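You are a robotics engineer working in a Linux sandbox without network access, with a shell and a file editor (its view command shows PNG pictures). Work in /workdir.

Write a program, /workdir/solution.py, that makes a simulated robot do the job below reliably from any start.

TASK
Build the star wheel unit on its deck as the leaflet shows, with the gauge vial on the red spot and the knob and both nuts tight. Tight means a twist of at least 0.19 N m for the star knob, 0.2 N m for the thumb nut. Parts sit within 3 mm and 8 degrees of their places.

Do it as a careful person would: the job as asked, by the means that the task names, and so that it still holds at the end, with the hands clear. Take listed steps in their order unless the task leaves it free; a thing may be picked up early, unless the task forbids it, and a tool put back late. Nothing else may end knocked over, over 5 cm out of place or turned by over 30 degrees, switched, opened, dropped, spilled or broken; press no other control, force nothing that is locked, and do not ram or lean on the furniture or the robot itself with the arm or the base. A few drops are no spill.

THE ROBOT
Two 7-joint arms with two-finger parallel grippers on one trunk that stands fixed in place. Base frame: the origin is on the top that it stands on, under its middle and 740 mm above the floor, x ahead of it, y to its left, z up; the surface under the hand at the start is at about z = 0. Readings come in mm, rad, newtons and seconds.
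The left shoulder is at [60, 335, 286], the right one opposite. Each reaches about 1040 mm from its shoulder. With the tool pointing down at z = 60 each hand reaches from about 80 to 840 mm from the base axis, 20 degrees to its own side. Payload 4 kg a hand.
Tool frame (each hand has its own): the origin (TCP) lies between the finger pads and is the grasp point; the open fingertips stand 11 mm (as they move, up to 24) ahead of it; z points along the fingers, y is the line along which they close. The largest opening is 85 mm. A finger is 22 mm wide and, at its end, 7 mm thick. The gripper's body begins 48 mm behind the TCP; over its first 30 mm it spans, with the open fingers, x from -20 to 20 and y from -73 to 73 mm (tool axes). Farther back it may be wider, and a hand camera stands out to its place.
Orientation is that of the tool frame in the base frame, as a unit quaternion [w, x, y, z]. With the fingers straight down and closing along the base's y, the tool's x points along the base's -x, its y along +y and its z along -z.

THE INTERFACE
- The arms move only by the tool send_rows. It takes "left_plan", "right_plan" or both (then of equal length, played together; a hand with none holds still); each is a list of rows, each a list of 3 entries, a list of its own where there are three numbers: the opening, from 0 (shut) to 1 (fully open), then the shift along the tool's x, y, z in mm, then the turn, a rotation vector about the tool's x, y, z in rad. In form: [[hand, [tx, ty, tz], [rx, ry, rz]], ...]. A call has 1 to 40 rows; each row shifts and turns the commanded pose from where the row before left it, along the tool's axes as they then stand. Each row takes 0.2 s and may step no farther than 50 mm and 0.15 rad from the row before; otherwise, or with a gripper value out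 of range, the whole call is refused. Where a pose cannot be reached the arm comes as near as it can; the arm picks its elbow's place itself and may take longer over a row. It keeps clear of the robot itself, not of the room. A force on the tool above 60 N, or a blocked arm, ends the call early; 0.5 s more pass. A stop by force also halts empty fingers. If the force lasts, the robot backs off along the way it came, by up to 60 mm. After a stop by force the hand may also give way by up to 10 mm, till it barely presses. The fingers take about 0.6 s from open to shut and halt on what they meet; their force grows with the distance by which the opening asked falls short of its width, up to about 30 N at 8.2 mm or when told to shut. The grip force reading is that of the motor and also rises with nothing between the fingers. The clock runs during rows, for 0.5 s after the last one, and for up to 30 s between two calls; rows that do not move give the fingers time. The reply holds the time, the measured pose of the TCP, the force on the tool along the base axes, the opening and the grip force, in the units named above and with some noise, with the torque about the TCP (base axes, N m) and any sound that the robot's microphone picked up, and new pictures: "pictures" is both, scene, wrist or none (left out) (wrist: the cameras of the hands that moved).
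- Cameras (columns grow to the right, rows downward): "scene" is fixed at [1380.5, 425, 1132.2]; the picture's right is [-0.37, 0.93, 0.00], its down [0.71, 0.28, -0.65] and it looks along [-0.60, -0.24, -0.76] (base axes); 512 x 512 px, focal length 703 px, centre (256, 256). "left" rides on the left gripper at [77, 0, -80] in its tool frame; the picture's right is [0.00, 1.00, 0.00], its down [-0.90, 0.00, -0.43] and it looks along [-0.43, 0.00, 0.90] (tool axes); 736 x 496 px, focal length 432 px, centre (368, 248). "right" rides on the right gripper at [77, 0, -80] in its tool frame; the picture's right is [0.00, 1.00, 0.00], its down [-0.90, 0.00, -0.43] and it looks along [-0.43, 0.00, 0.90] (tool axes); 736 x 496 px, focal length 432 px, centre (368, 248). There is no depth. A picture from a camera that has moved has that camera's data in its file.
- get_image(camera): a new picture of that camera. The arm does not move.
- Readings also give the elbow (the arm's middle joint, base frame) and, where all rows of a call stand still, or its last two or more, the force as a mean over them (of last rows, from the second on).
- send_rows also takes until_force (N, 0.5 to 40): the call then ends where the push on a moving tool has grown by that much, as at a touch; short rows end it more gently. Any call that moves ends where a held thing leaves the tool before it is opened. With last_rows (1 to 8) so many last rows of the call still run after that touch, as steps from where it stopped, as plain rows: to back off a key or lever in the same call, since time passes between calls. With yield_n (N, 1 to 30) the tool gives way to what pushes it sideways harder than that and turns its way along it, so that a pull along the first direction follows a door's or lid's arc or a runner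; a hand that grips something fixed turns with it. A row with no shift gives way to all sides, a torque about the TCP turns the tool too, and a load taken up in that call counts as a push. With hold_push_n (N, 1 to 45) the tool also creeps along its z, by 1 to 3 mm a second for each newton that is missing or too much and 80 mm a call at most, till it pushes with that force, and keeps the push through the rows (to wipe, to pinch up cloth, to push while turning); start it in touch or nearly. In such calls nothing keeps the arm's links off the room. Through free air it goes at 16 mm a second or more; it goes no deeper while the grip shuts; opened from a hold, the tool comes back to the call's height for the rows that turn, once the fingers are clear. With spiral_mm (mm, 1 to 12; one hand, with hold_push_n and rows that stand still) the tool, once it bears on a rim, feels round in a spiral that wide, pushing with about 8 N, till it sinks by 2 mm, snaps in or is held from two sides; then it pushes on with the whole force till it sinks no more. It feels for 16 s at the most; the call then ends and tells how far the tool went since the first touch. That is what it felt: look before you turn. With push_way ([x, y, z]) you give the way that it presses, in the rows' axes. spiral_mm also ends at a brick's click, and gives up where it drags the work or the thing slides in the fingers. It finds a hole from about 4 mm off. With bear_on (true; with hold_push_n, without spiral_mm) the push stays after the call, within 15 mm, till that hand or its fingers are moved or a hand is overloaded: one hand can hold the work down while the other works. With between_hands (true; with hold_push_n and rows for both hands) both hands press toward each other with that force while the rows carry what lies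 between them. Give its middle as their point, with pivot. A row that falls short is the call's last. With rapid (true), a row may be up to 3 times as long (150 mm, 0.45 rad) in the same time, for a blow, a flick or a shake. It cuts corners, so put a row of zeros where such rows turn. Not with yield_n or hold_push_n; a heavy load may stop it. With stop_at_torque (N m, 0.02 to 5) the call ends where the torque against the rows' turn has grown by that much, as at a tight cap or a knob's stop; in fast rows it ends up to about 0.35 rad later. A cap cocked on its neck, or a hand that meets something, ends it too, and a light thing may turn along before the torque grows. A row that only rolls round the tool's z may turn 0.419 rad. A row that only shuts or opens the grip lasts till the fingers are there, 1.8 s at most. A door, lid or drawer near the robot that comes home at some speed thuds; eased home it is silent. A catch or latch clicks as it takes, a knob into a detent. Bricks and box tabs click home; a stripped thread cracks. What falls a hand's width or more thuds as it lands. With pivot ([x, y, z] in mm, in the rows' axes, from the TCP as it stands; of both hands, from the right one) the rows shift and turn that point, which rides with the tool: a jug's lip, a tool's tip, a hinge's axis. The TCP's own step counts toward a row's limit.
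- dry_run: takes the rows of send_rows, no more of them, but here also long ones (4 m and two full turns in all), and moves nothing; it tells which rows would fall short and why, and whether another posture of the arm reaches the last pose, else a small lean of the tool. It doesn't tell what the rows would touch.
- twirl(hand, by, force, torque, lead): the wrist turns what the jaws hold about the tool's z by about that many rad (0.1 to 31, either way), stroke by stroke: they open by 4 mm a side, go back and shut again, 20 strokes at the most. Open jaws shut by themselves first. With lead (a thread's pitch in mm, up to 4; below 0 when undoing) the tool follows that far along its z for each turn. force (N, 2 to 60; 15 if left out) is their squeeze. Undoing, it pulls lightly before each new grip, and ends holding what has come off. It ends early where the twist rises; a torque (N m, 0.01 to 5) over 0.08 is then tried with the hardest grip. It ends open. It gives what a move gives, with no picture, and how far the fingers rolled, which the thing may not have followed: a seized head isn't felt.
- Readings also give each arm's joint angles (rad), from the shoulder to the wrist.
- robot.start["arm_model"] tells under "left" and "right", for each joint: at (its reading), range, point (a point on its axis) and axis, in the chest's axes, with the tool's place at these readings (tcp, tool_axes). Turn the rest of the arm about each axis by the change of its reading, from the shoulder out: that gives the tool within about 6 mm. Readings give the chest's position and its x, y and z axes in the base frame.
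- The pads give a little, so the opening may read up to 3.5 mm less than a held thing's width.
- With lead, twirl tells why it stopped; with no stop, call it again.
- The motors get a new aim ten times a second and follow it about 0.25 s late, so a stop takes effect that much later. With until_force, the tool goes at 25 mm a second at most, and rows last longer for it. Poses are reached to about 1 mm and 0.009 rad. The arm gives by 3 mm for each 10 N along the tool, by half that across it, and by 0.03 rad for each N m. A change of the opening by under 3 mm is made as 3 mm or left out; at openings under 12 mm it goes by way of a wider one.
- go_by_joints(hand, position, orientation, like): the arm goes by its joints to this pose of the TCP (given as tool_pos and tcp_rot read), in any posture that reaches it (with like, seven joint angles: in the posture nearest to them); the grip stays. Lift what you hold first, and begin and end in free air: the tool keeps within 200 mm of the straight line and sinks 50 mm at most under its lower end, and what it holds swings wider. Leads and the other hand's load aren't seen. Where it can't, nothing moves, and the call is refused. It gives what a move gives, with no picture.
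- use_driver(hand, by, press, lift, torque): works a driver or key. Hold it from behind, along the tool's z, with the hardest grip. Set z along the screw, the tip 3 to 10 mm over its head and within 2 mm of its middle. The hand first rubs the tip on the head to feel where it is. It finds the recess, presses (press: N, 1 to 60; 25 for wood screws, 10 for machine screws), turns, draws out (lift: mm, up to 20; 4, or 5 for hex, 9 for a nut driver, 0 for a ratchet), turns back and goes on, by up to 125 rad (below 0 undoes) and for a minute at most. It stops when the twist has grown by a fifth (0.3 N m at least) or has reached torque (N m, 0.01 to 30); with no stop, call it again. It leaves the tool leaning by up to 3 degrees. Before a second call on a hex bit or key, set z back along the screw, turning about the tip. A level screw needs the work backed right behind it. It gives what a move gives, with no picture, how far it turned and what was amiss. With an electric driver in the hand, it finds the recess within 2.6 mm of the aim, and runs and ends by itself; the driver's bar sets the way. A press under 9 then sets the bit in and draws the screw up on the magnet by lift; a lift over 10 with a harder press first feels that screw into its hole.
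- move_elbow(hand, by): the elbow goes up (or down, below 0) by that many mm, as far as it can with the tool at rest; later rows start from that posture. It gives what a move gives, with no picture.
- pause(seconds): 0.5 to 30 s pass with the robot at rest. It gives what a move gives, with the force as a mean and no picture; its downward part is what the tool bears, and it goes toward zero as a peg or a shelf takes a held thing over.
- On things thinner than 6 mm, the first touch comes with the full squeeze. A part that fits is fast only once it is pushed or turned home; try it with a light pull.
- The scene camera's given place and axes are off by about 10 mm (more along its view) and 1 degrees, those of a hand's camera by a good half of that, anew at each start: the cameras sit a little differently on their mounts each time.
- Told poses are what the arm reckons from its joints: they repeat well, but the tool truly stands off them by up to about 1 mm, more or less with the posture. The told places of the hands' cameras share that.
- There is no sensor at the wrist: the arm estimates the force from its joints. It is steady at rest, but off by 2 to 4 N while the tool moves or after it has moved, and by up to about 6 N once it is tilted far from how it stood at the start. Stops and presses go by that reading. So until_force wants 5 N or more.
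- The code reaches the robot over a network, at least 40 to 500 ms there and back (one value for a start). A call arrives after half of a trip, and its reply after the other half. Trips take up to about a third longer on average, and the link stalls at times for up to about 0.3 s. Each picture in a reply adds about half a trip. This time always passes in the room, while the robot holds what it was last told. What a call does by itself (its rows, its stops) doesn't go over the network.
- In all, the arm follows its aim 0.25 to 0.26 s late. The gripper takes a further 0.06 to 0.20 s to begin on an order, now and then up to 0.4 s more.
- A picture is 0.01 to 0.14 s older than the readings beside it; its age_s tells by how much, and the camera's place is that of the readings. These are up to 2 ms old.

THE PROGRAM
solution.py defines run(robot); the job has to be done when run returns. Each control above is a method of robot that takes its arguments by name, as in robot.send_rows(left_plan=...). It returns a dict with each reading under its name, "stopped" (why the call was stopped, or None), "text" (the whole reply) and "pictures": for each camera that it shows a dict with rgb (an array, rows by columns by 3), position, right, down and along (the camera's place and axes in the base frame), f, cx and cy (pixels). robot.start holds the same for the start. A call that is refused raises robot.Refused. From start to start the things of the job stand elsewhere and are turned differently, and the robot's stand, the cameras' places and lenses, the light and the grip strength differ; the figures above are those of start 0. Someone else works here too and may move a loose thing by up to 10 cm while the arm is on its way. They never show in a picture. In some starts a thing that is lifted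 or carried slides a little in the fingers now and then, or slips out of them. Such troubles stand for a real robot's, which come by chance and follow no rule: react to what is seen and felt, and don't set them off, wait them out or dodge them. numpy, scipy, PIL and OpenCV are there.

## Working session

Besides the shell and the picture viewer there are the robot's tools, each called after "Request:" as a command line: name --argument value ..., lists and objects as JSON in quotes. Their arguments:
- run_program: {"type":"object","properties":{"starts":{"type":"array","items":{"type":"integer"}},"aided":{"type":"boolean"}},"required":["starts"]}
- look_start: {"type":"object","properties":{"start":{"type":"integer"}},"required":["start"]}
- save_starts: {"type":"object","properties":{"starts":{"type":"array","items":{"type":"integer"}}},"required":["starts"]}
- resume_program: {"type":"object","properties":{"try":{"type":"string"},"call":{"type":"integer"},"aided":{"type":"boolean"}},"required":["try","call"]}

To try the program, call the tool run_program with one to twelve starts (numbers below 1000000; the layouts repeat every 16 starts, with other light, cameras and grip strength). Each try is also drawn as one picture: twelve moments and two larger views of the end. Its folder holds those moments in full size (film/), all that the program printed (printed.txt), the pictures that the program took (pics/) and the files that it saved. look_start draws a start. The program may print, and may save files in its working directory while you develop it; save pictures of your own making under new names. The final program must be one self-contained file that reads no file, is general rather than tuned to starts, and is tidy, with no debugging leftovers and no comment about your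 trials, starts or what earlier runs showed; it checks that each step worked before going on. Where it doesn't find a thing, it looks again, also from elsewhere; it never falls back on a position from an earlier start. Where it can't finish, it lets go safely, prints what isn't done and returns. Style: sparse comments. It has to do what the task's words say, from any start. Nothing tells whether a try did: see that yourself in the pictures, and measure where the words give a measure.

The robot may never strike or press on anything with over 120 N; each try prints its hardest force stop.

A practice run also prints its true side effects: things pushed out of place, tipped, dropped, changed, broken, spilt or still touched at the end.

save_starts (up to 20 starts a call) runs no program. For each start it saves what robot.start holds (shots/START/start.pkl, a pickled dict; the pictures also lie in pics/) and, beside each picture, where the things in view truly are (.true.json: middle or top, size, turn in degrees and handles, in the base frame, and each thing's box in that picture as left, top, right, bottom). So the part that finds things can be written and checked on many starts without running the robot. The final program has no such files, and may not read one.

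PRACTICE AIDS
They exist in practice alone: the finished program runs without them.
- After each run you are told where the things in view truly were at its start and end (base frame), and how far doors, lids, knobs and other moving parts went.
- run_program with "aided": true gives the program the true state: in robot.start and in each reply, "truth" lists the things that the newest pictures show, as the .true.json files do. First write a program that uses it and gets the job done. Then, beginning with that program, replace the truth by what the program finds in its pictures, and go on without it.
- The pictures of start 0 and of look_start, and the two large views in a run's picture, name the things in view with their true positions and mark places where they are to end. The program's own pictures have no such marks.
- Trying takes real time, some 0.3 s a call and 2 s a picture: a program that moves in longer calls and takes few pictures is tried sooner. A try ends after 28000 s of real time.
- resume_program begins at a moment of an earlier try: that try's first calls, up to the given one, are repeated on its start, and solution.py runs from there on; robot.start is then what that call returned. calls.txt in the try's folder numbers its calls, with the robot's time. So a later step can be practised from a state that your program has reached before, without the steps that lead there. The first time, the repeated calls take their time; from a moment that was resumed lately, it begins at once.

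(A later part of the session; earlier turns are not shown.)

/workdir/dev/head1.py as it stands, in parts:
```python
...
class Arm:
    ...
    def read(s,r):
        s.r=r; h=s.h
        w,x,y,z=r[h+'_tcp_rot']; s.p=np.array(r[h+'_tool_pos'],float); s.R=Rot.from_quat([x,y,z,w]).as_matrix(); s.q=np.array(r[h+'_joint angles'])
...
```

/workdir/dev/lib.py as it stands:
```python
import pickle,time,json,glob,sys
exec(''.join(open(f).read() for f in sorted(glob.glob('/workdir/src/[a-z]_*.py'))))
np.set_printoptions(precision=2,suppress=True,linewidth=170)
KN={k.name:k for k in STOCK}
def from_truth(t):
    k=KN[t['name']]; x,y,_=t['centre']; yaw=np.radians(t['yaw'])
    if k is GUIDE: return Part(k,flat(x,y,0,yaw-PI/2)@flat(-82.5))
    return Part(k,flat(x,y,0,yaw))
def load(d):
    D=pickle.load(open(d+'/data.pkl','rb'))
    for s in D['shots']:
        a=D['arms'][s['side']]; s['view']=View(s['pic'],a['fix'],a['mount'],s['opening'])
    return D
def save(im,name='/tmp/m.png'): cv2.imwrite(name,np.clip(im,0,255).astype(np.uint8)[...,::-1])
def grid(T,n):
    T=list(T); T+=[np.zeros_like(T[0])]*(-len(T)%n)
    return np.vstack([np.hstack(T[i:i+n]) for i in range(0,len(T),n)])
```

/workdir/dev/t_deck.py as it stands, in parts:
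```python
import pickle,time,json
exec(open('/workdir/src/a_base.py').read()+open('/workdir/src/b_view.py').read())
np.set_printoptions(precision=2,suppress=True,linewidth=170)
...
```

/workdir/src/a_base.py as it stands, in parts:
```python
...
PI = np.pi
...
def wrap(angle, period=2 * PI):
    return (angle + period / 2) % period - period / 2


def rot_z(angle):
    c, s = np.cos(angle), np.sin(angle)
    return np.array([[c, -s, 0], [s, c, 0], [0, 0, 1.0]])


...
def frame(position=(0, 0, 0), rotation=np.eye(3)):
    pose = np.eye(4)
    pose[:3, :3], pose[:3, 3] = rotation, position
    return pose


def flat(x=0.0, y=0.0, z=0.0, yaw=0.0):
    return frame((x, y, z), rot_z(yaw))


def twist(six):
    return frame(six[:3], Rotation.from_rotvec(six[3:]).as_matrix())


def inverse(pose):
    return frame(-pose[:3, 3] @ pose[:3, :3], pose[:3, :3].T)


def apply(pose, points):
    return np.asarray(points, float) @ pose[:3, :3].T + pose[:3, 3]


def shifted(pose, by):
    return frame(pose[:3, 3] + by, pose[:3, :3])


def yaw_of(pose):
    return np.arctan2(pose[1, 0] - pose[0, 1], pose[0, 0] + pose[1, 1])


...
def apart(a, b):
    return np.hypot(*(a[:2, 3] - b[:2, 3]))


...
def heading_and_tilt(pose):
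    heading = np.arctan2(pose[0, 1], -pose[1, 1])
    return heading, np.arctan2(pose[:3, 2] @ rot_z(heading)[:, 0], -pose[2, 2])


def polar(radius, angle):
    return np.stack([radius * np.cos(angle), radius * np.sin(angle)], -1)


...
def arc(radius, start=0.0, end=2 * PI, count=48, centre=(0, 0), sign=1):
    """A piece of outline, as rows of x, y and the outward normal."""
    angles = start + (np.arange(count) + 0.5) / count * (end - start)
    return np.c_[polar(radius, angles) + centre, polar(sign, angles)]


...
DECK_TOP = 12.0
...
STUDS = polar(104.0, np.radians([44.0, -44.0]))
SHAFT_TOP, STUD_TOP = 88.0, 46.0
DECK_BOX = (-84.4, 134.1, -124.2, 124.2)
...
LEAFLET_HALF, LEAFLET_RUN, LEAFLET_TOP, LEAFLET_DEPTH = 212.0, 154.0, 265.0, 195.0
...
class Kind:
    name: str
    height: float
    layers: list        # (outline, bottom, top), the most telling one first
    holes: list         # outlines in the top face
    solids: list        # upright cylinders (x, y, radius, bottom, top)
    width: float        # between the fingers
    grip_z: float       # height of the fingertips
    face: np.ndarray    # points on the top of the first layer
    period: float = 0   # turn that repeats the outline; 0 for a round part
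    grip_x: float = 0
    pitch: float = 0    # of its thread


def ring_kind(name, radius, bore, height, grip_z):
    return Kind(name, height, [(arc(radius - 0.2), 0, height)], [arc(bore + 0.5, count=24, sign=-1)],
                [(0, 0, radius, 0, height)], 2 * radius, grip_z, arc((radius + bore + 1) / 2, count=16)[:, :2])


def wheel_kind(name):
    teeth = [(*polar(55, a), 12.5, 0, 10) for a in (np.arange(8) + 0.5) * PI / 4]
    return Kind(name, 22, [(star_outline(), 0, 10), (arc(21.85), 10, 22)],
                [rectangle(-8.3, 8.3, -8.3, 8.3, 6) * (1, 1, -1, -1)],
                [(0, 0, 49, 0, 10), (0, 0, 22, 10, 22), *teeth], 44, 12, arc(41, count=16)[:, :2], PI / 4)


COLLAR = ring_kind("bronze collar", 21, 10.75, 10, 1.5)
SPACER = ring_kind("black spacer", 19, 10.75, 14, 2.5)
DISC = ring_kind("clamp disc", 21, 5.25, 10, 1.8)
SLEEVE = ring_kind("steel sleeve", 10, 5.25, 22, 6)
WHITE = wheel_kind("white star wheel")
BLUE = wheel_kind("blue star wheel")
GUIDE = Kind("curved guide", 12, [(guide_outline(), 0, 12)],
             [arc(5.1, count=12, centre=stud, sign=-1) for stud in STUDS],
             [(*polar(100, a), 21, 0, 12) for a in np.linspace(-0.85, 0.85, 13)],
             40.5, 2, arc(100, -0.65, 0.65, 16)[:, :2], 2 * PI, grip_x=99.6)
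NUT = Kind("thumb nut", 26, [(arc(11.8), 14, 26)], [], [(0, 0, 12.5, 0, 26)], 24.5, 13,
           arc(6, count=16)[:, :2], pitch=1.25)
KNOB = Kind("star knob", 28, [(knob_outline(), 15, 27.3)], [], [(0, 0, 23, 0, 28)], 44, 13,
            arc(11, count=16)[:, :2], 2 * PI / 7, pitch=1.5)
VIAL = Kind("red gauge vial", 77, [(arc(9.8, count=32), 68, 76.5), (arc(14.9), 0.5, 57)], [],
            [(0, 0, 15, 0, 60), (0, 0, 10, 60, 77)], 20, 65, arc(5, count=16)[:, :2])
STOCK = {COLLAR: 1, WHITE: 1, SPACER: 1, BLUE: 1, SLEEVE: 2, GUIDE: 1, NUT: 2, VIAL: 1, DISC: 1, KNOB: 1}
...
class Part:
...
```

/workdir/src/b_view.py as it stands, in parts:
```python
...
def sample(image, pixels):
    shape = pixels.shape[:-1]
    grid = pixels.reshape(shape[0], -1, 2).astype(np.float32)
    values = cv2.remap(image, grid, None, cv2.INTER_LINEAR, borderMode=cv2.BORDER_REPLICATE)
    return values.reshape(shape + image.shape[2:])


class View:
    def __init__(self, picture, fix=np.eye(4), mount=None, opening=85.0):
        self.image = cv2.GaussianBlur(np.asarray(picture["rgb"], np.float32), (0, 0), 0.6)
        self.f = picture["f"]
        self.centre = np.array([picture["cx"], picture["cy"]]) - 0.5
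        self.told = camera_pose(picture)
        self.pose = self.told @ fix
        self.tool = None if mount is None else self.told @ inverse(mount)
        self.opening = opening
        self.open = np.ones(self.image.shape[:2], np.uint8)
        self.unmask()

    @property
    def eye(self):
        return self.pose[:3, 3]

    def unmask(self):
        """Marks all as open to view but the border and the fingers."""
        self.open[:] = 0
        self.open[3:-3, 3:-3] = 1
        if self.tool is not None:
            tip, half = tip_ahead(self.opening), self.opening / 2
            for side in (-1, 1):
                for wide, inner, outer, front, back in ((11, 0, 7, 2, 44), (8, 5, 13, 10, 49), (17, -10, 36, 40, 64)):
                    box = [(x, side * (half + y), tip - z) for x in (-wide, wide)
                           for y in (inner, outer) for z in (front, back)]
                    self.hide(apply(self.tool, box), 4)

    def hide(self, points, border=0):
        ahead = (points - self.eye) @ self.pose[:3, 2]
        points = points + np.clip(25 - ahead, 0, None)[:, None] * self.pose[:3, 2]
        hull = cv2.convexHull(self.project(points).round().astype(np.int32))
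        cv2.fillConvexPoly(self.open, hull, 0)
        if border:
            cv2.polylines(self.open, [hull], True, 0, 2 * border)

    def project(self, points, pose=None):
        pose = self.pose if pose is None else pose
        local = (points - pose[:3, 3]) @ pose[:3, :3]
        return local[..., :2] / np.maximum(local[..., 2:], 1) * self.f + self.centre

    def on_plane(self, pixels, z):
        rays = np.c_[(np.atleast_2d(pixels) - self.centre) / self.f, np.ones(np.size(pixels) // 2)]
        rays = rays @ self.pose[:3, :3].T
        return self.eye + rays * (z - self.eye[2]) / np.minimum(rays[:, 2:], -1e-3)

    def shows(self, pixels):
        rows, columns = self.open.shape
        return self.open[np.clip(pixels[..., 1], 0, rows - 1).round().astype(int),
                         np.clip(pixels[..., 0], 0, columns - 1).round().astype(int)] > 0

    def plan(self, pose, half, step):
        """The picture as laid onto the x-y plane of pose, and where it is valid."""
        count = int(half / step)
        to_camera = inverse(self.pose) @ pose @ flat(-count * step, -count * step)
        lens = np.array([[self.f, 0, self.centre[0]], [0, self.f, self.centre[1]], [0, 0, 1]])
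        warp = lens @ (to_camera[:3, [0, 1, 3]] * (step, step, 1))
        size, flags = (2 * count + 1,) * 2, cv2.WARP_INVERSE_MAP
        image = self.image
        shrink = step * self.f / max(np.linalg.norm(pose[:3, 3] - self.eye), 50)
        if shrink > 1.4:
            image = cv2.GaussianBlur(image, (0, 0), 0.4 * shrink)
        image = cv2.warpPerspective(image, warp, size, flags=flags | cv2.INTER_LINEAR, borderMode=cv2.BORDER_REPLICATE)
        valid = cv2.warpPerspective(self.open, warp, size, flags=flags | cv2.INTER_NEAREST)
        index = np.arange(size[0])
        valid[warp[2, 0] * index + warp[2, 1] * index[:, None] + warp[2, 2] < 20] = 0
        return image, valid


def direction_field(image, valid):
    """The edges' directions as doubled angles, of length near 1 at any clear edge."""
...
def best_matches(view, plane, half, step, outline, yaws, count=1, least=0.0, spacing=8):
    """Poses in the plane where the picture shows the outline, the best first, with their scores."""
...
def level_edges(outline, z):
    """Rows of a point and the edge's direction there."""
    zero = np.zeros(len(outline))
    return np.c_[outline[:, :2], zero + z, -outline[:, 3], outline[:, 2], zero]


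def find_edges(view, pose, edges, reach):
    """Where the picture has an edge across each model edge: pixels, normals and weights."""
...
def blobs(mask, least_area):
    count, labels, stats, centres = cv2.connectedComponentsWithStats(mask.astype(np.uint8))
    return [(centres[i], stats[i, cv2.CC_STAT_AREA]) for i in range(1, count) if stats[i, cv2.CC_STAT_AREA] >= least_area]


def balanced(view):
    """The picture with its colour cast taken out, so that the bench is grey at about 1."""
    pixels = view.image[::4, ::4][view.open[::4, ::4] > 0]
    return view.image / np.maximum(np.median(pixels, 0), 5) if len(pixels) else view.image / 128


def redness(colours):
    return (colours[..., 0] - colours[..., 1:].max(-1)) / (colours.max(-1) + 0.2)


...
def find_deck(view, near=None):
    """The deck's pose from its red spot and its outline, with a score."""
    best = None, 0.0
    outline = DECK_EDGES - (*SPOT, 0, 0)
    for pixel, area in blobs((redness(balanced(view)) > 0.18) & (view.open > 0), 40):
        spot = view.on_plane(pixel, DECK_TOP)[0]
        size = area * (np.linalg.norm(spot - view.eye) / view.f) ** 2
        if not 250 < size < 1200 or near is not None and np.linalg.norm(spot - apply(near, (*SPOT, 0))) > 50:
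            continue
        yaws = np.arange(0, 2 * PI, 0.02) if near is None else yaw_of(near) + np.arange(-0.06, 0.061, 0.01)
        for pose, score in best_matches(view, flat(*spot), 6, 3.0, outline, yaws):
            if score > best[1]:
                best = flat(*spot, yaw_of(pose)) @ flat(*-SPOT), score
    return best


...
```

View /tmp/m.png

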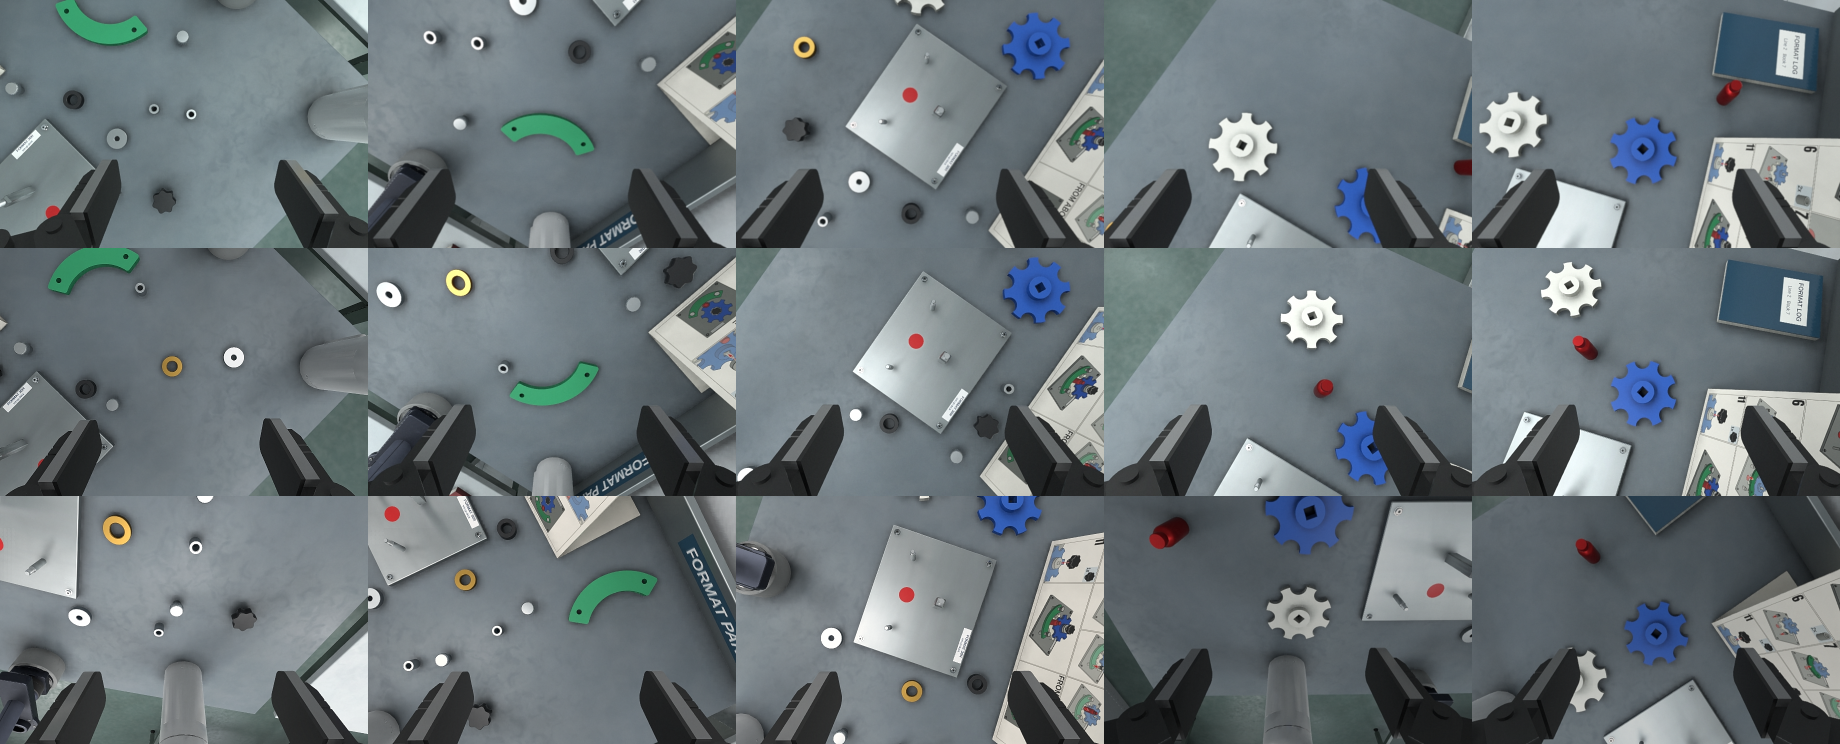

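```bash
cd /workdir; cat > src/c_parts.py <<'E'

# ---------------------------------------------------------------- finding the parts

ON_BENCH = (4, 4, 0.05, 0.0005, 0.0005, 0.08)


def hidden_by(cylinders, points, eye):
    """Whether the upright cylinders stand between each point and the eye."""
    rays = eye - points
    rays /= np.linalg.norm(rays, axis=1, keepdims=True)
    x, y, z = (points[:, None] + rays[:, None] * np.arange(2.0, 90, 2.5)[:, None]).T[..., None]
    cx, cy, radius, bottom, top = np.array(cylinders, float).T
    return (((x - cx) ** 2 + (y - cy) ** 2 < radius ** 2) & (z > bottom) & (z < top)).any((0, 2))


def visible_edges(kind, pose, eye):
    """The edges of a part that can be seen from eye, in the part's frame."""
    eye = apply(inverse(pose), eye)
    rows = [level_edges(hole, kind.height - 0.3 if eye[2] > 0 else 0.3) for hole in kind.holes]
    for outline, bottom, top in kind.layers:
        facing = ((eye[:2] - outline[:, :2]) * outline[:, 2:]).sum(1) > 0
        rows += [level_edges(outline[facing | (eye[2] > top)], top),
                 level_edges(outline[facing | (eye[2] < bottom)][::2], bottom)]
        radii = np.hypot(*outline[:, :2].T)
        if np.ptp(radii) < 0.01 and np.hypot(*eye[:2]) > 2 * radii[0]:
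            heights = np.arange(bottom + 2, top - 1, 2.5)
            for side in (-1, 1):
                angle = np.arctan2(eye[1], eye[0]) + side * np.arccos(radii[0] / np.hypot(*eye[:2]))
                rows.append(np.array([(*polar(radii[0] + 0.1, angle), z, 0, 0, 1) for z in heights]).reshape(-1, 6))
    edges = np.vstack(rows)
    return edges[~hidden_by(np.array(kind.solids) + (0, 0, -2, 0.8, -0.8), edges[:, :3], eye)]


def fit_part(views, kind, pose, spread=ON_BENCH, axes=None, reaches=(2.5, 1.5, 1.0), blockers=()):
    """Draws the part's edges onto those in the pictures; gives the pose and the share of edges that agree.

    The pose may change by about spread (three shifts, three turns) along the frame axes.
    """
    axes = pose if axes is None else axes
    local, x = inverse(axes) @ pose, np.zeros(6)

    def moved(x):
        return axes @ twist(x * spread) @ local

    def errors(x):
        now = moved(x)
        return np.concatenate([((view.project(apply(now, points)) - pixels) * across).sum(1) * weight
                               for view, points, pixels, across, weight in found] + [0.6 * x])

    for reach in reaches:
        found, count, now = [], 0, moved(x)
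        for view in views:
            edges = visible_edges(kind, now, view.eye)
            if len(blockers):
                edges = edges[~hidden_by(blockers, apply(now, edges[:, :3]), view.eye)]
            if len(edges):
                scale = view.f / np.linalg.norm(apply(now, (kind.grip_x, 0, kind.height)) - view.eye)
                pixels, across, weight, seen = find_edges(view, now, edges, max(2, reach * scale))
                found.append((view, edges[:, :3], pixels, across, weight / max(1, 0.45 * scale)))
                count += seen.sum()
        if count < 15:
            return pose, 0.0
        x = least_squares(errors, x, loss="cauchy", f_scale=0.5, max_nfev=12).x
    weights = np.concatenate([item[4] / max(item[4].max(), 0.1) for item in found])
    return moved(x), (weights * (np.abs(errors(x)[:-6]) < 0.75 * weights)).sum() / count


def face_colour(view, kind, pose):
    pixels = view.project(apply(pose, np.c_[kind.face, np.full(len(kind.face), kind.layers[0][2])]))
    pixels = pixels[view.shows(pixels)]
    return np.median(sample(view.image, pixels[None])[0], 0) / view.grey if len(pixels) > 3 else None


def hue_of(colour):
    red, green, blue = colour / (colour.max() + 0.15)
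    tints = {"red": red - max(green, blue) - 0.1, "green": green - max(red, blue), "blue": blue - max(red, green),
             "yellow": min(red, green) - blue, "grey": 0.11}
    return max(tints, key=tints.get)


def square_yaw(view, pose):
    """A wheel's pose, turned so that its square hole lies along its axes."""
    hole = level_edges(WHITE.holes[0], WHITE.height)
    return max((pose, pose @ flat(yaw=PI / 4)), key=lambda turned: find_edges(view, turned, hole, 1.5)[2].sum()
               + edge_agreement(view, turned[None], hole, 1)[0] * len(hole))


def edge_agreement(view, poses, edges, shrink):
    """For each of many poses, how well the edges follow those of the picture when it is shrunk so many times."""
    cosine, sine = view.directions(shrink)
    pixels, ahead = (view.project(points @ poses[:, :3, :3].transpose(0, 2, 1) + poses[:, None, :3, 3])
                     for points in (edges[:, :3], edges[:, :3] + 0.1 * edges[:, 3:]))
    angles = 2 * np.arctan2(*(ahead - pixels).T[::-1]).T
    pixels = (pixels + 0.5) / shrink - 0.5
    return -(sample(cosine, pixels) * np.cos(angles) + sample(sine, pixels) * np.sin(angles)).mean(1)


def sightings(view, kind, centre, half, count):
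    """Where within half of centre one picture seems to show an upright part of this kind, with scores."""
    if kind is VIAL:
        found = []
        shifts = np.mgrid[-16:16.1:1.0, -16:16.1:1.0, 0:1].reshape(3, -1).T
        for pixel, _ in blobs((redness(view.image / view.grey) > 0.25) & (view.open > 0), 150):
            guess = flat(*view.on_plane(pixel, 42)[0, :2], centre[2])
            if np.abs(guess[:2, 3] - centre[:2]).max() < half + 16:
                poses = np.array([shifted(guess, shift) for shift in shifts])
                shrink = 1 + (np.linalg.norm(guess[:3, 3] - view.eye) < 300)
                scores = edge_agreement(view, poses, visible_edges(kind, guess, view.eye), shrink)
                found.append((poses[scores.argmax()], scores.max()))
        return found
    outline, _, top = kind.layers[0]
    size = np.hypot(*outline[:, :2].T).max()
    step = 1.0 if size < 30 else 2.0 if size < 100 else 3.0
    if top > kind.height - 1:
        outline = np.vstack([outline, *kind.holes])
    outline = outline - (kind.grip_x, 0, 0, 0)
    yaws = np.linspace(0, kind.period, 1 + int(kind.period * min(size, 85) / step / 1.4), endpoint=False)
    found = best_matches(view, flat(*centre[:2], centre[2] + top), half, step, outline, yaws, count, 0.2)
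    found = [(pose @ flat(-kind.grip_x, 0, -top), score) for pose, score in found]
    colours = [face_colour(view, kind, pose) for pose, _ in found]
    return [item for item, colour in zip(found, colours) if colour is not None and kind.hue in (hue_of(colour), None)]


def in_sight(view, kind, pose):
    """The share of the part's top outline that lies open to view."""
    outline, _, top = kind.layers[0]
    return view.shows(view.project(apply(pose, level_edges(outline, top)[:, :3]))).mean()


def hide_part(view, part):
    for x, y, radius, bottom, top in part.kind.solids:
        rim = arc(radius + 2.5, count=12, centre=(x, y))
        view.hide(apply(part.pose, np.vstack([level_edges(rim, z)[:, :3] for z in (bottom, top)])))


def find_parts(views, kind, centre, half):
    """Upright parts of one kind that the pictures agree on, the surest first."""
    parts = []
    seen = [item for view in views for item in sightings(view, kind, centre, half, 6)]
    tried = []
    for pose, score in sorted(seen, key=lambda item: -item[1])[:14]:
        part = Part(kind, pose)
        if score < 0.3 or any(np.linalg.norm(part.grip_point - other.grip_point) < 8 for other in tried):
            continue
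        tried.append(part)
        good = [view for view in views if in_sight(view, kind, pose) > 0.7]
        if good:
            part.pose, share = fit_part(good, kind, pose)
            edges = [visible_edges(kind, part.pose, view.eye) for view in good]
            scores = [edge_agreement(view, part.pose[None], e, 1)[0] for view, e in zip(good, edges)]
            part.score = np.sum(scores) / (len(scores) + 0.25)
            part.info = (score, share, scores)
            if kind in (WHITE, BLUE):
                part.pose = square_yaw(good[np.argmax(scores)], part.pose)
            parts.append(part)
    return sorted(parts, key=lambda part: -part.score)
E
python3 - <<'E'
p='/workdir/src/b_view.py'; s=open(p).read()
s=s.replace('''        self.unmask()

    @property''','''        self.unmask()
        self.grey = np.maximum(np.median(self.image[::4, ::4][self.open[::4, ::4] > 0], 0), 5)
        self.fields = {}

    @property''')
s=s.replace('''    def plan(self, pose, half, step):''','''    def directions(self, shrink):
        if shrink not in self.fields:
            image, valid = (cv2.resize(layer, None, fx=1 / shrink, fy=1 / shrink, interpolation=cv2.INTER_AREA)
                            for layer in (self.image, self.open))
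            self.fields[shrink] = direction_field(image, valid)
        return self.fields[shrink]

    def plan(self, pose, half, step):''')
s=s.replace('''        self.open[:] = 0
''','''        self.open[:] = 0
        self.fields = {}
''').replace('''        self.grey = np.maximum(np.median(self.image[::4, ::4][self.open[::4, ::4] > 0], 0), 5)
        self.fields = {}
''','''        self.grey = np.maximum(np.median(self.image[::4, ::4][self.open[::4, ::4] > 0], 0), 5)
''')
s=s.replace('''        cv2.fillConvexPoly(self.open, hull, 0)
''','''        cv2.fillConvexPoly(self.open, hull, 0)
        self.fields = {}
''')
a=s.index("def balanced(view)"); b=s.index("def redness")
s=s[:a]+s[b:]
s=s.replace("redness(balanced(view))","redness(view.image / view.grey)")
open(p,'w').write(s)
p='/workdir/src/a_base.py'; s=open(p).read()
s=s.replace('''    pitch: float = 0    # of its thread
''','''    pitch: float = 0    # of its thread
    hue: str = "grey"
''')
s=s.replace("def ring_kind(name, radius, bore, height, grip_z):","def ring_kind(name, radius, bore, height, grip_z, hue=\"grey\"):").replace("count=16)[:, :2])\n\n\ndef wheel_kind(name):","count=16)[:, :2], hue=hue)\n\n\ndef wheel_kind(name, hue):")
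s=s.replace("arc(41, count=16)[:, :2], PI / 4)","arc(41, count=16)[:, :2], PI / 4, hue=hue)")
s=s.replace('21, 10.75, 10, 1.5)','21, 10.75, 10, 1.5, "yellow")').replace('wheel_kind("white star wheel")','wheel_kind("white star wheel", "grey")').replace('wheel_kind("blue star wheel")','wheel_kind("blue star wheel", "blue")').replace("grip_x=99.6)",'grip_x=99.6, hue="green")').replace("20, 65, arc(5, count=16)[:, :2])",'20, 65, arc(5, count=16)[:, :2], hue="red")')
open(p,'w').write(s)
E
cat >> dev/lib.py <<'E'
def hide_fixed(v,deck,leaflet):
    v.hide(apply(deck,[(x,y,z) for x in DECK_BOX[:2] for y in DECK_BOX[2:] for z in (0,-12)]))
    for (x,y),top in [((0,0),SHAFT_TOP)]+[(s,STUD_TOP) for s in STUDS]:
        v.hide(apply(deck,np.vstack([level_edges(arc(9,count=8,centre=(x,y)),z)[:,:3] for z in (0,top)])))
    v.hide(apply(leaflet,[(x,y,z) for x,z in((0,0),(-LEAFLET_RUN,LEAFLET_TOP),(-LEAFLET_DEPTH,0)) for y in(-LEAFLET_HALF,LEAFLET_HALF)]))
E
cat > dev/t_find.py <<'E'
exec(open('/workdir/dev/lib.py').read())
for d in sorted(glob.glob('/workdir/runs/01[156]_*'))[int(sys.argv[1]):int(sys.argv[2])]:
    D=load(d); dk=D['arms']['left']['deck']; t0=time.time()
    V=[s['view'] for s in D['shots'] if s['tag']=='survey']
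    for v in V: hide_fixed(v,dk,D['leaflet'])
    T=[from_truth(t) for t in D['truth'] if t['name'] in KN]; out=[]
    for k in (BLUE,WHITE,GUIDE,VIAL,COLLAR,KNOB,DISC,SPACER,SLEEVE,NUT):
        P=find_parts(V,k,apply(dk,(0,0,-DECK_TOP)),540); n=STOCK[k]
        for p in P[:n]:
            t=min((t for t in T if t.kind is k),key=lambda t:np.linalg.norm(t.grip_point-p.grip_point))
            e=np.linalg.norm(t.grip_point-p.grip_point); ey=np.degrees(wrap(yaw_of(t.pose)-yaw_of(p.pose),k.period*(2 if k in(WHITE,BLUE) else 1))) if k.period else 0
            out.append('%s %.2f%s%s'%(k.name.split()[-1][:3],p.score,' ERR%.0f'%e if e>2.5 else '',' Y%.0f'%ey if abs(ey)>1.5 else ''))
            for v in V: hide_part(v,p)
        if len(P)<n: out.append('MISSING '+k.name)
        if len(P)>n and P[n].score>.15: out.append('(%.2f)'%P[n].score)
    print(d[-7:],' '.join(out),'%.0fs'%(time.time()-t0),flush=True)
E
export OMP_NUM_THREADS=1 OPENBLAS_NUM_THREADS=1; python3 dev/t_find.py 0 8 > /tmp/a.txt 2>&1 & python3 dev/t_find.py 8 16; wait; cat /tmp/a.txt
```

```text
start22 whe 0.77 (0.29) whe 0.83 gui 0.85 (0.61) via 0.70 col 0.78 kno 0.73 Y-12 (0.37) dis 0.85 ERR3 (0.66) spa 0.79 (0.52) sle 0.84 sle 0.83 (0.48) nut 0.76 nut 0.74 (0.36) 27s
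start23 whe 0.77 whe 0.83 gui 0.85 ERR4 (0.72) via 0.81 col 0.78 (0.45) kno 0.68 Y-13 (0.47) dis 0.75 (0.51) spa 0.68 (0.52) sle 0.81 sle 0.76 (0.46) nut 0.80 nut 0.73 (0.46) 27s
start25 whe 0.74 (0.27) whe 0.48 gui 0.86 ERR3 (0.60) via 0.78 col 0.87 ERR4 (0.50) kno 0.73 Y-13 (0.52) dis 0.89 (0.62) spa 0.68 (0.46) sle 0.82 sle 0.69 (0.48) nut 0.74 nut 0.68 (0.39) 28s
start26 whe 0.75 (0.26) whe 0.56 gui 0.71 (0.55) via 0.79 col 0.86 (0.41) kno 0.57 Y-13 (0.53) dis 0.73 (0.63) spa 0.71 (0.50) sle 0.84 ERR5 sle 0.73 (0.47) nut 0.78 ERR3 nut 0.71 (0.46) 27s
start27 whe 0.84 (0.29) whe 0.74 gui 0.77 (0.54) via 0.77 (0.20) col 0.90 (0.44) kno 0.67 Y-12 (0.39) dis 0.86 (0.54) spa 0.77 (0.47) sle 0.83 sle 0.81 (0.49) nut 0.79 nut 0.66 (0.45) 27s
start28 whe 0.77 (0.31) whe 0.75 gui 0.80 (0.54) via 0.79 col 0.88 (0.46) kno 0.67 Y-13 (0.38) dis 0.85 (0.58) spa 0.76 (0.49) sle 0.77 sle 0.72 (0.47) nut 0.79 nut 0.77 (0.46) 27s
start29 whe 0.84 (0.29) whe 0.65 (0.31) gui 0.78 (0.58) via 0.65 col 0.90 (0.45) kno 0.67 Y-13 (0.50) dis 0.86 (0.48) spa 0.72 (0.59) sle 0.81 sle 0.71 (0.47) nut 0.78 ERR3 nut 0.71 ERR3 (0.36) 29s
start30 whe 0.80 whe 0.73 gui 0.77 (0.52) via 0.71 col 0.87 (0.51) kno 0.73 Y-13 (0.53) dis 0.81 (0.52) spa 0.75 (0.50) sle 0.80 sle 0.72 (0.47) nut 0.78 nut 0.73 (0.37) 29s
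_start0 whe 0.85 (0.28) whe 0.75 gui 0.77 (0.55) via 0.80 col 0.82 (0.48) kno 0.64 Y-13 (0.36) dis 0.83 (0.52) spa 0.70 ERR3 (0.48) sle 0.81 sle 0.73 (0.48) nut 0.78 nut 0.69 (0.36) 27s
_start8 whe 0.79 (0.37) whe 0.72 gui 0.76 (0.53) via 0.78 col 0.77 (0.33) kno 0.62 Y-13 (0.35) dis 0.84 (0.51) spa 0.69 (0.55) sle 0.83 sle 0.82 (0.46) nut 0.81 nut 0.76 (0.45) 27s
start17 whe 0.70 (0.24) whe 0.75 gui 0.86 (0.60) via 0.20 ERR27 col 0.78 (0.53) kno 0.71 Y-14 (0.41) dis 0.81 (0.57) spa 0.76 (0.58) sle 0.76 sle 0.69 (0.49) nut 0.86 nut 0.76 (0.42) 28s
start18 whe 0.67 whe 0.76 gui 0.78 (0.56) via 0.80 col 0.86 (0.58) kno 0.73 Y-13 (0.39) dis 0.77 (0.42) spa 0.76 (0.50) sle 0.80 ERR3 sle 0.79 ERR4 (0.48) nut 0.84 nut 0.68 (0.50) 27s
start19 whe 0.75 whe 0.77 gui 0.84 (0.57) via 0.81 col 0.78 (0.48) kno 0.70 Y-13 (0.46) dis 0.70 (0.47) spa 0.73 (0.39) sle 0.80 sle 0.80 (0.50) nut 0.78 nut 0.67 (0.46) 27s
start20 whe 0.77 (0.28) whe 0.52 gui 0.75 (0.57) via 0.79 col 0.87 (0.52) kno 0.69 Y-13 (0.44) dis 0.78 (0.59) spa 0.80 (0.50) sle 0.81 sle 0.76 (0.49) nut 0.83 nut 0.69 (0.51) 27s
start21 whe 0.80 whe 0.75 (0.26) gui 0.86 (0.60) via 0.76 (0.19) col 0.86 ERR3 (0.47) kno 0.71 Y-13 (0.48) dis 0.67 (0.47) spa 0.72 (0.49) sle 0.83 sle 0.81 ERR3 (0.43) nut 0.76 nut 0.66 (0.40) 29s
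start31 whe 0.78 (0.36) whe 0.64 gui 0.78 (0.55) via 0.77 col 0.90 (0.47) kno 0.65 Y-13 (0.39) dis 0.84 (0.60) spa 0.80 (0.52) sle 0.82 sle 0.79 (0.45) nut 0.78 nut 0.73 (0.50) 29s
```

```bash
cd /workdir; cat > dev/t_hover.py <<'E'
exec(open('/workdir/dev/lib.py').read())
rng=np.random.default_rng(0); R={}; bad=[]
for d in sorted(glob.glob('/workdir/runs/01[156]_*')):
    D=load(d)
    for s in D['shots']:
        if not s['tag'].startswith('hover'): continue
        k=KN[s['tag'][6:]]; v=s['view']
        c=[from_truth(t) for t in s['truth'] if t['name']==k.name]
        if not c: continue
        t=min(c,key=lambda p:apart(p.pose,s['part']))
        if apart(t.pose,s['part'])>3 or (k is GUIDE and '011' in d): continue
        P=find_parts([v],k,t.grip_point+(*rng.normal(0,3,2),0),14)
        if not P: bad.append((d[-7:],k.name,'none',in_sight(v,k,t.pose))); continue
        p=P[0]; e=(p.grip_point-t.grip_point)[:2]; ey=np.degrees(wrap(yaw_of(t.pose)-yaw_of(p.pose),k.period*(2 if k in(WHITE,BLUE) else 1))) if k.period else 0
        R.setdefault(k.name,[]).append((*e,ey,p.score,p.info[0],p.info[1],in_sight(v,k,t.pose)))
        if np.hypot(*e)>2.2 or p.info[1]<.4: bad.append((d[-7:],k.name,e,p.info))
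for n,r in R.items():
    r=np.array(r); print('%-16s'%n,len(r),'sd',r[:,:3].std(0),'min',r[:,3:].min(0),'med',np.median(r[:,3:],0))
for b in bad: print(b)
D=load('/workdir/runs/015_start17')
save(grid([cv2.resize(np.asarray(s['pic']['rgb']),None,fx=.4,fy=.4,interpolation=cv2.INTER_AREA) for s in D['shots'] if s['tag']=='survey'],5))
E
python3 dev/t_hover.py
```

```text
bronze collar    16 sd [0.63 0.65 0.  ] min [0.73 0.95 0.65 1.  ] med [0.76 0.96 0.69 1.  ]
black spacer     16 sd [0.5  0.75 0.  ] min [0.6  0.73 0.6  1.  ] med [0.72 0.82 0.7  1.  ]
steel sleeve     32 sd [0.56 0.98 0.  ] min [0.63 0.93 0.51 1.  ] med [0.68 0.96 0.7  1.  ]
white star wheel 10 sd [0.65 0.75 0.31] min [0.59 0.73 0.81 0.75] med [0.66 0.8  0.89 0.83]
blue star wheel  2 sd [0.17 0.12 0.06] min [0.66 0.75 0.89 0.82] med [0.67 0.75 0.9  0.84]
thumb nut        26 sd [0.43 1.08 0.  ] min [0.26 0.93 0.55 1.  ] med [0.44 0.98 0.75 1.  ]
red gauge vial   14 sd [0.42 0.88 0.  ] min [0.56 0.72 0.68 1.  ] med [0.68 0.87 0.75 1.  ]
clamp disc       13 sd [0.55 0.99 0.  ] min [0.68 0.96 0.64 1.  ] med [0.72 0.99 0.69 1.  ]
curved guide     14 sd [2.14 1.16 1.19] min [0.45 0.52 0.76 0.75] med [0.63 0.7  0.94 0.79]
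star knob        13 sd [0.61 0.78 0.38] min [0.48 0.7  0.43 1.  ] med [0.53 0.76 0.53 1.  ]
('_start0', 'white star wheel', 'none', np.float64(0.46875))
('_start0', 'white star wheel', 'none', np.float64(0.3828125))
('_start0', 'blue star wheel', 'none', np.float64(0.6171875))
('start17', 'steel sleeve', array([ 1.44, -1.72]), (0.9742698669433594, np.float64(0.7432656583159861), [np.float64(0.8601239529800039)]))
('start17', 'blue star wheel', 'none', np.float64(0.609375))
('start18', 'white star wheel', 'none', np.float64(0.609375))
('start18', 'blue star wheel', 'none', np.float64(0.390625))
('start19', 'blue star wheel', 'none', np.float64(0.6484375))
('start20', 'blue star wheel', 'none', np.float64(0.6171875))
('start21', 'blue star wheel', 'none', np.float64(0.609375))
('start22', 'blue star wheel', 'none', np.float64(0.5859375))
('start23', 'blue star wheel', 'none', np.float64(0.4140625))
('start25', 'curved guide', array([-8.02,  1.39]), (0.5203280448913574, np.float64(0.7586844563484192), [np.float64(0.5598181636025544)]))
('start25', 'blue star wheel', 'none', np.float64(0.6015625))
('start26', 'blue star wheel', 'none', np.float64(0.609375))
('start27', 'white star wheel', 'none', np.float64(0.6328125))
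('start27', 'blue star wheel', 'none', np.float64(0.6484375))
('start28', 'white star wheel', 'none', np.float64(0.359375))
('start28', 'blue star wheel', 'none', np.float64(0.59375))
('start29', 'blue star wheel', 'none', np.float64(0.6796875))
('start30', 'blue star wheel', 'none', np.float64(0.375))
```

View /tmp/m.png

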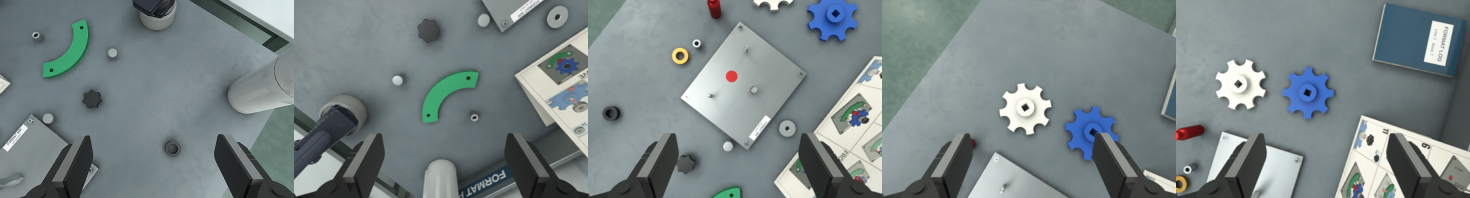

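```bash
cd /workdir; cat > dev/t3.py <<'E'
exec(open('/workdir/dev/lib.py').read())
for r,n in (('015_start17','white'),('015_start20','white'),('016_start25','clamp'),('016_start30','thumb')):
  D=load('/workdir/runs/'+r); prev=None; print(r)
  S=D['shots']
  for i,s in enumerate(S):
    c=sorted(tuple(t['centre'][:2]) for t in s['truth'] if t['name'].startswith(n))
    if prev and c and set(c)-prev: print('  ',[(q['tag'],q['side'],q['view'].tool[:3,3].round()) for q in S[i-1:i+1]],prev,c)
    prev=(prev or set())|set(c)
print('in hand')
for r in ('010_start0','011_start0','011_start8','012_start8','013_start8'):
  D=load('/workdir/runs/'+r)
  for s in D['shots']:
    w=s['tag'].split()[0]
    if w not in('gripped','held') or 'held' not in s: continue
    k=KN[s['tag'][len(w)+1:]]; v=s['view']
    if abs(s['opening']-k.width)>4: continue
    pose=v.tool@s['held']
    if w=='gripped':
        pose=flat(*pose[:2,3],0,yaw_of(pose)); p,sh=fit_part([v],k,pose); ref=inverse(v.tool)@p
        txt='%s %-16s bench y %.2f sh %.2f'%(r[:3],k.name,apply(ref,(k.grip_x,0,0))[1],sh)
    pose=v.tool@ref
    axes=frame(apply(pose,(k.grip_x,0,k.grip_z+4)),rot_z(heading_and_tilt(v.tool)[0]))
    p,sh=fit_part([v],k,pose,(3,.4,3,.01,.08,.04 if k.period else 1e-4),axes)
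    d=inverse(axes)@p@inverse(pose)@axes
    txt+=' | %s %s %.2f'%(d[:3,3].round(1),np.degrees(Rotation.from_matrix(d[:3,:3]).as_rotvec())[1:].round(1),sh)
    if w=='held': print(txt)
E
python3 dev/t3.py
```

```text
015_start17
   [('survey', 'right', array([ 795., -103.,  345.])), ('hover white star wheel', 'left', array([802., 125.,  69.]))] {(804.0, 127.0)} [(848.0, 101.0)]
015_start20
   [('survey', 'right', array([ 796., -101.,  346.])), ('hover white star wheel', 'left', array([622., 295.,  66.]))] {(620.0, 291.0)} [(693.0, 279.0)]
016_start25
   [('hover thumb nut', 'left', array([ 525., -139.,   74.])), ('hover clamp disc', 'left', array([358., -21.,  56.]))] {(358.0, -19.0)} [(432.0, -61.0)]
016_start30
   [('hover steel sleeve', 'right', array([ 597., -113.,   68.])), ('hover thumb nut', 'right', array([356., 146.,  73.]))] {(146.0, 98.0), (355.0, 145.0)} [(146.0, 98.0), (415.0, 113.0)]
   [('hover thumb nut', 'right', array([356., 146.,  73.])), ('hover red gauge vial', 'right', array([880., -46., 125.]))] {(146.0, 98.0), (355.0, 145.0), (415.0, 113.0)} [(146.0, 98.0), (417.0, 112.0)]
in hand
010 bronze collar    bench y -0.34 sh 0.48 | [-1.   0.  -2.4] [20.3 -0. ] 0.88 | [-0.3 -0.  -1.9] [7.8 0. ] 0.85
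010 white star wheel bench y -0.49 sh 0.98 | [ 0.   0.1 -0.1] [ 0.  -0.1] 0.97 | [ 0.   0.1 -0.2] [-0.1  0. ] 0.94
010 black spacer     bench y -0.56 sh 0.64 | [-0.4  0.  -0.5] [0.6 0. ] 0.66 | [-1.1 -0.2 -0.9] [-0.9 -0. ] 0.70
010 blue star wheel  bench y -0.46 sh 0.90 | [-0.1  0.1 -0.2] [-0.4 -0. ] 0.90 | [-0.1 -0.  -0.3] [-0.3 -0. ] 0.90
010 steel sleeve     bench y -0.33 sh 0.58 | [-1.4  0.2 -3.5] [0.4 0. ] 0.76 | [-1.3  0.  -3.3] [ 0.4 -0. ] 0.75
011 bronze collar    bench y 0.09 sh 0.50 | [-1.1  0.1 -2.8] [20.1 -0. ] 0.89 | [-0.3  0.1 -2.4] [7.4 0. ] 0.85
011 white star wheel bench y -0.78 sh 0.91 | [-0.   0.  -0.1] [-0.1 -0. ] 0.90 | [-0.   0.  -0.2] [-0.1  0.1] 0.93
011 black spacer     bench y -0.13 sh 0.65 | [-0.8 -0.  -1. ] [ 0.4 -0. ] 0.63 | [-1.6 -0.1 -1.5] [-0.9  0. ] 0.70
011 blue star wheel  bench y -0.08 sh 0.91 | [-0.1  0.1 -0.2] [-0.4 -0. ] 0.93 | [-0.1 -0.  -0.3] [-0.3 -0. ] 0.88
011 steel sleeve     bench y -1.07 sh 0.46 | [-3.2 -0.4 -4.4] [0.5 0. ] 0.63 | [ 1.5 -0.4  2.9] [ 3.3 -0. ] 0.94
011 steel sleeve     bench y -0.77 sh 0.74 | [0.9 0.  1.7] [-0.6  0. ] 0.81 | [-0.8 -0.1 -3.7] [0.7 0. ] 0.76
011 bronze collar    bench y -0.67 sh 0.72 | [-0.6 -0.3 -2. ] [11.6  0. ] 0.87 | [-0.4 -0.5 -1.5] [ 8.6 -0. ] 0.85
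011 white star wheel bench y -0.13 sh 0.90 | [-0.  0. -0.] [-0.1  0. ] 0.89 | [-0.1  0.  -0.1] [-0.2  0.1] 0.83
011 black spacer     bench y -0.43 sh 0.65 | [-1.5  0.  -1.8] [1.7 0. ] 0.73 | [-1.3 -0.3 -1.3] [0.5 0. ] 0.66
011 blue star wheel  bench y -0.77 sh 0.91 | [ 0. -0.  0.] [-0.1 -0. ] 0.90 | [-0.1 -0.  -0.1] [-0.2 -0. ] 0.89
011 steel sleeve     bench y -0.26 sh 0.66 | [ 0.1 -0.   0.3] [0.3 0. ] 0.66 | [-1.6  0.5 -1.7] [ 1.2 -0. ] 0.83
011 steel sleeve     bench y -0.29 sh 0.50 | [-0.4  0.   0.4] [ 2.6 -0. ] 0.62 | [-4.8  0.5 -6.8] [-2.9 -0. ] 0.86
012 curved guide     bench y -1.11 sh 0.83 | [ 0.   0.  -0.3] [-0.1 -0.1] 0.81 | [-0.1 -0.1 -0.2] [-0.  0.] 0.70
012 thumb nut        bench y -0.86 sh 0.55 | [ 0.4  0.2 -0.7] [-3.7  0. ] 0.85 | [ 0.4  0.1 -0.8] [-3.6  0. ] 0.78
012 thumb nut        bench y -0.20 sh 0.51 | [ 1.3 -0.2  0.7] [-2.9  0. ] 0.72 | [0.9 0.  0.2] [-2.8 -0. ] 0.71
013 red gauge vial   bench y -0.73 sh 0.78 | [-1.  -0.5 -1.7] [-0.6  0. ] 0.88 | [-1.3 -0.5 -1.9] [-0.8  0. ] 0.85
013 clamp disc       bench y -0.62 sh 0.59 | [-0.7  0.1 -0.9] [ 1.1 -0. ] 0.57 | [-1.3 -0.  -1.6] [ 1.7 -0. ] 0.75
013 star knob        bench y -0.15 sh 0.30 | [ 0.4 -0.   1.7] [-2.8  4. ] 0.72 | [ 2.1 -0.2  2.6] [0.3 2.5] 0.63
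```

```bash
cd /workdir; cat > dev/t3.py <<'E'
exec(open('/workdir/dev/lib.py').read())
T=[];U=[]
for r,n in (('011_start8',COLLAR),('011_start8',SPACER),('013_start8',DISC),('011_start8',SLEEVE),('012_start8',NUT),('013_start8',KNOB),('013_start8',VIAL)):
  D=load('/workdir/runs/'+r)
  s=[s for s in D['shots'] if s['tag']=='gripped '+n.name][0]; k=n; v=s['view']
  pose=v.tool@s['held']; pose=flat(*pose[:2,3],0,yaw_of(pose)+(.227 if k is KNOB else 0)); p,sh=fit_part([v],k,pose)
  c=v.project(apply(p,(0,0,k.height*.6))); h=55 if k in(SLEEVE,NUT) else 100 if k is not VIAL else 110; z=230/h
  M=np.float32([[z,0,-z*(c[0]-h)],[0,z,-z*(c[1]-h)]])
  im=cv2.warpAffine(np.asarray(s['pic']['rgb']),M,(460,460),flags=cv2.INTER_CUBIC); im=(255*(im/255)**.7).astype(np.uint8)
  for q in v.project(apply(p,visible_edges(k,p,v.eye)[:,:3])): q=M@(*q,1); cv2.circle(im,(int(q[0]+.5),int(q[1]+.5)),1,(255,255,0) if k is VIAL else (255,0,0),-1)
  T.append(im)
save(grid(T,4))
E
python3 dev/t3.py
```

```text
(no output)
```

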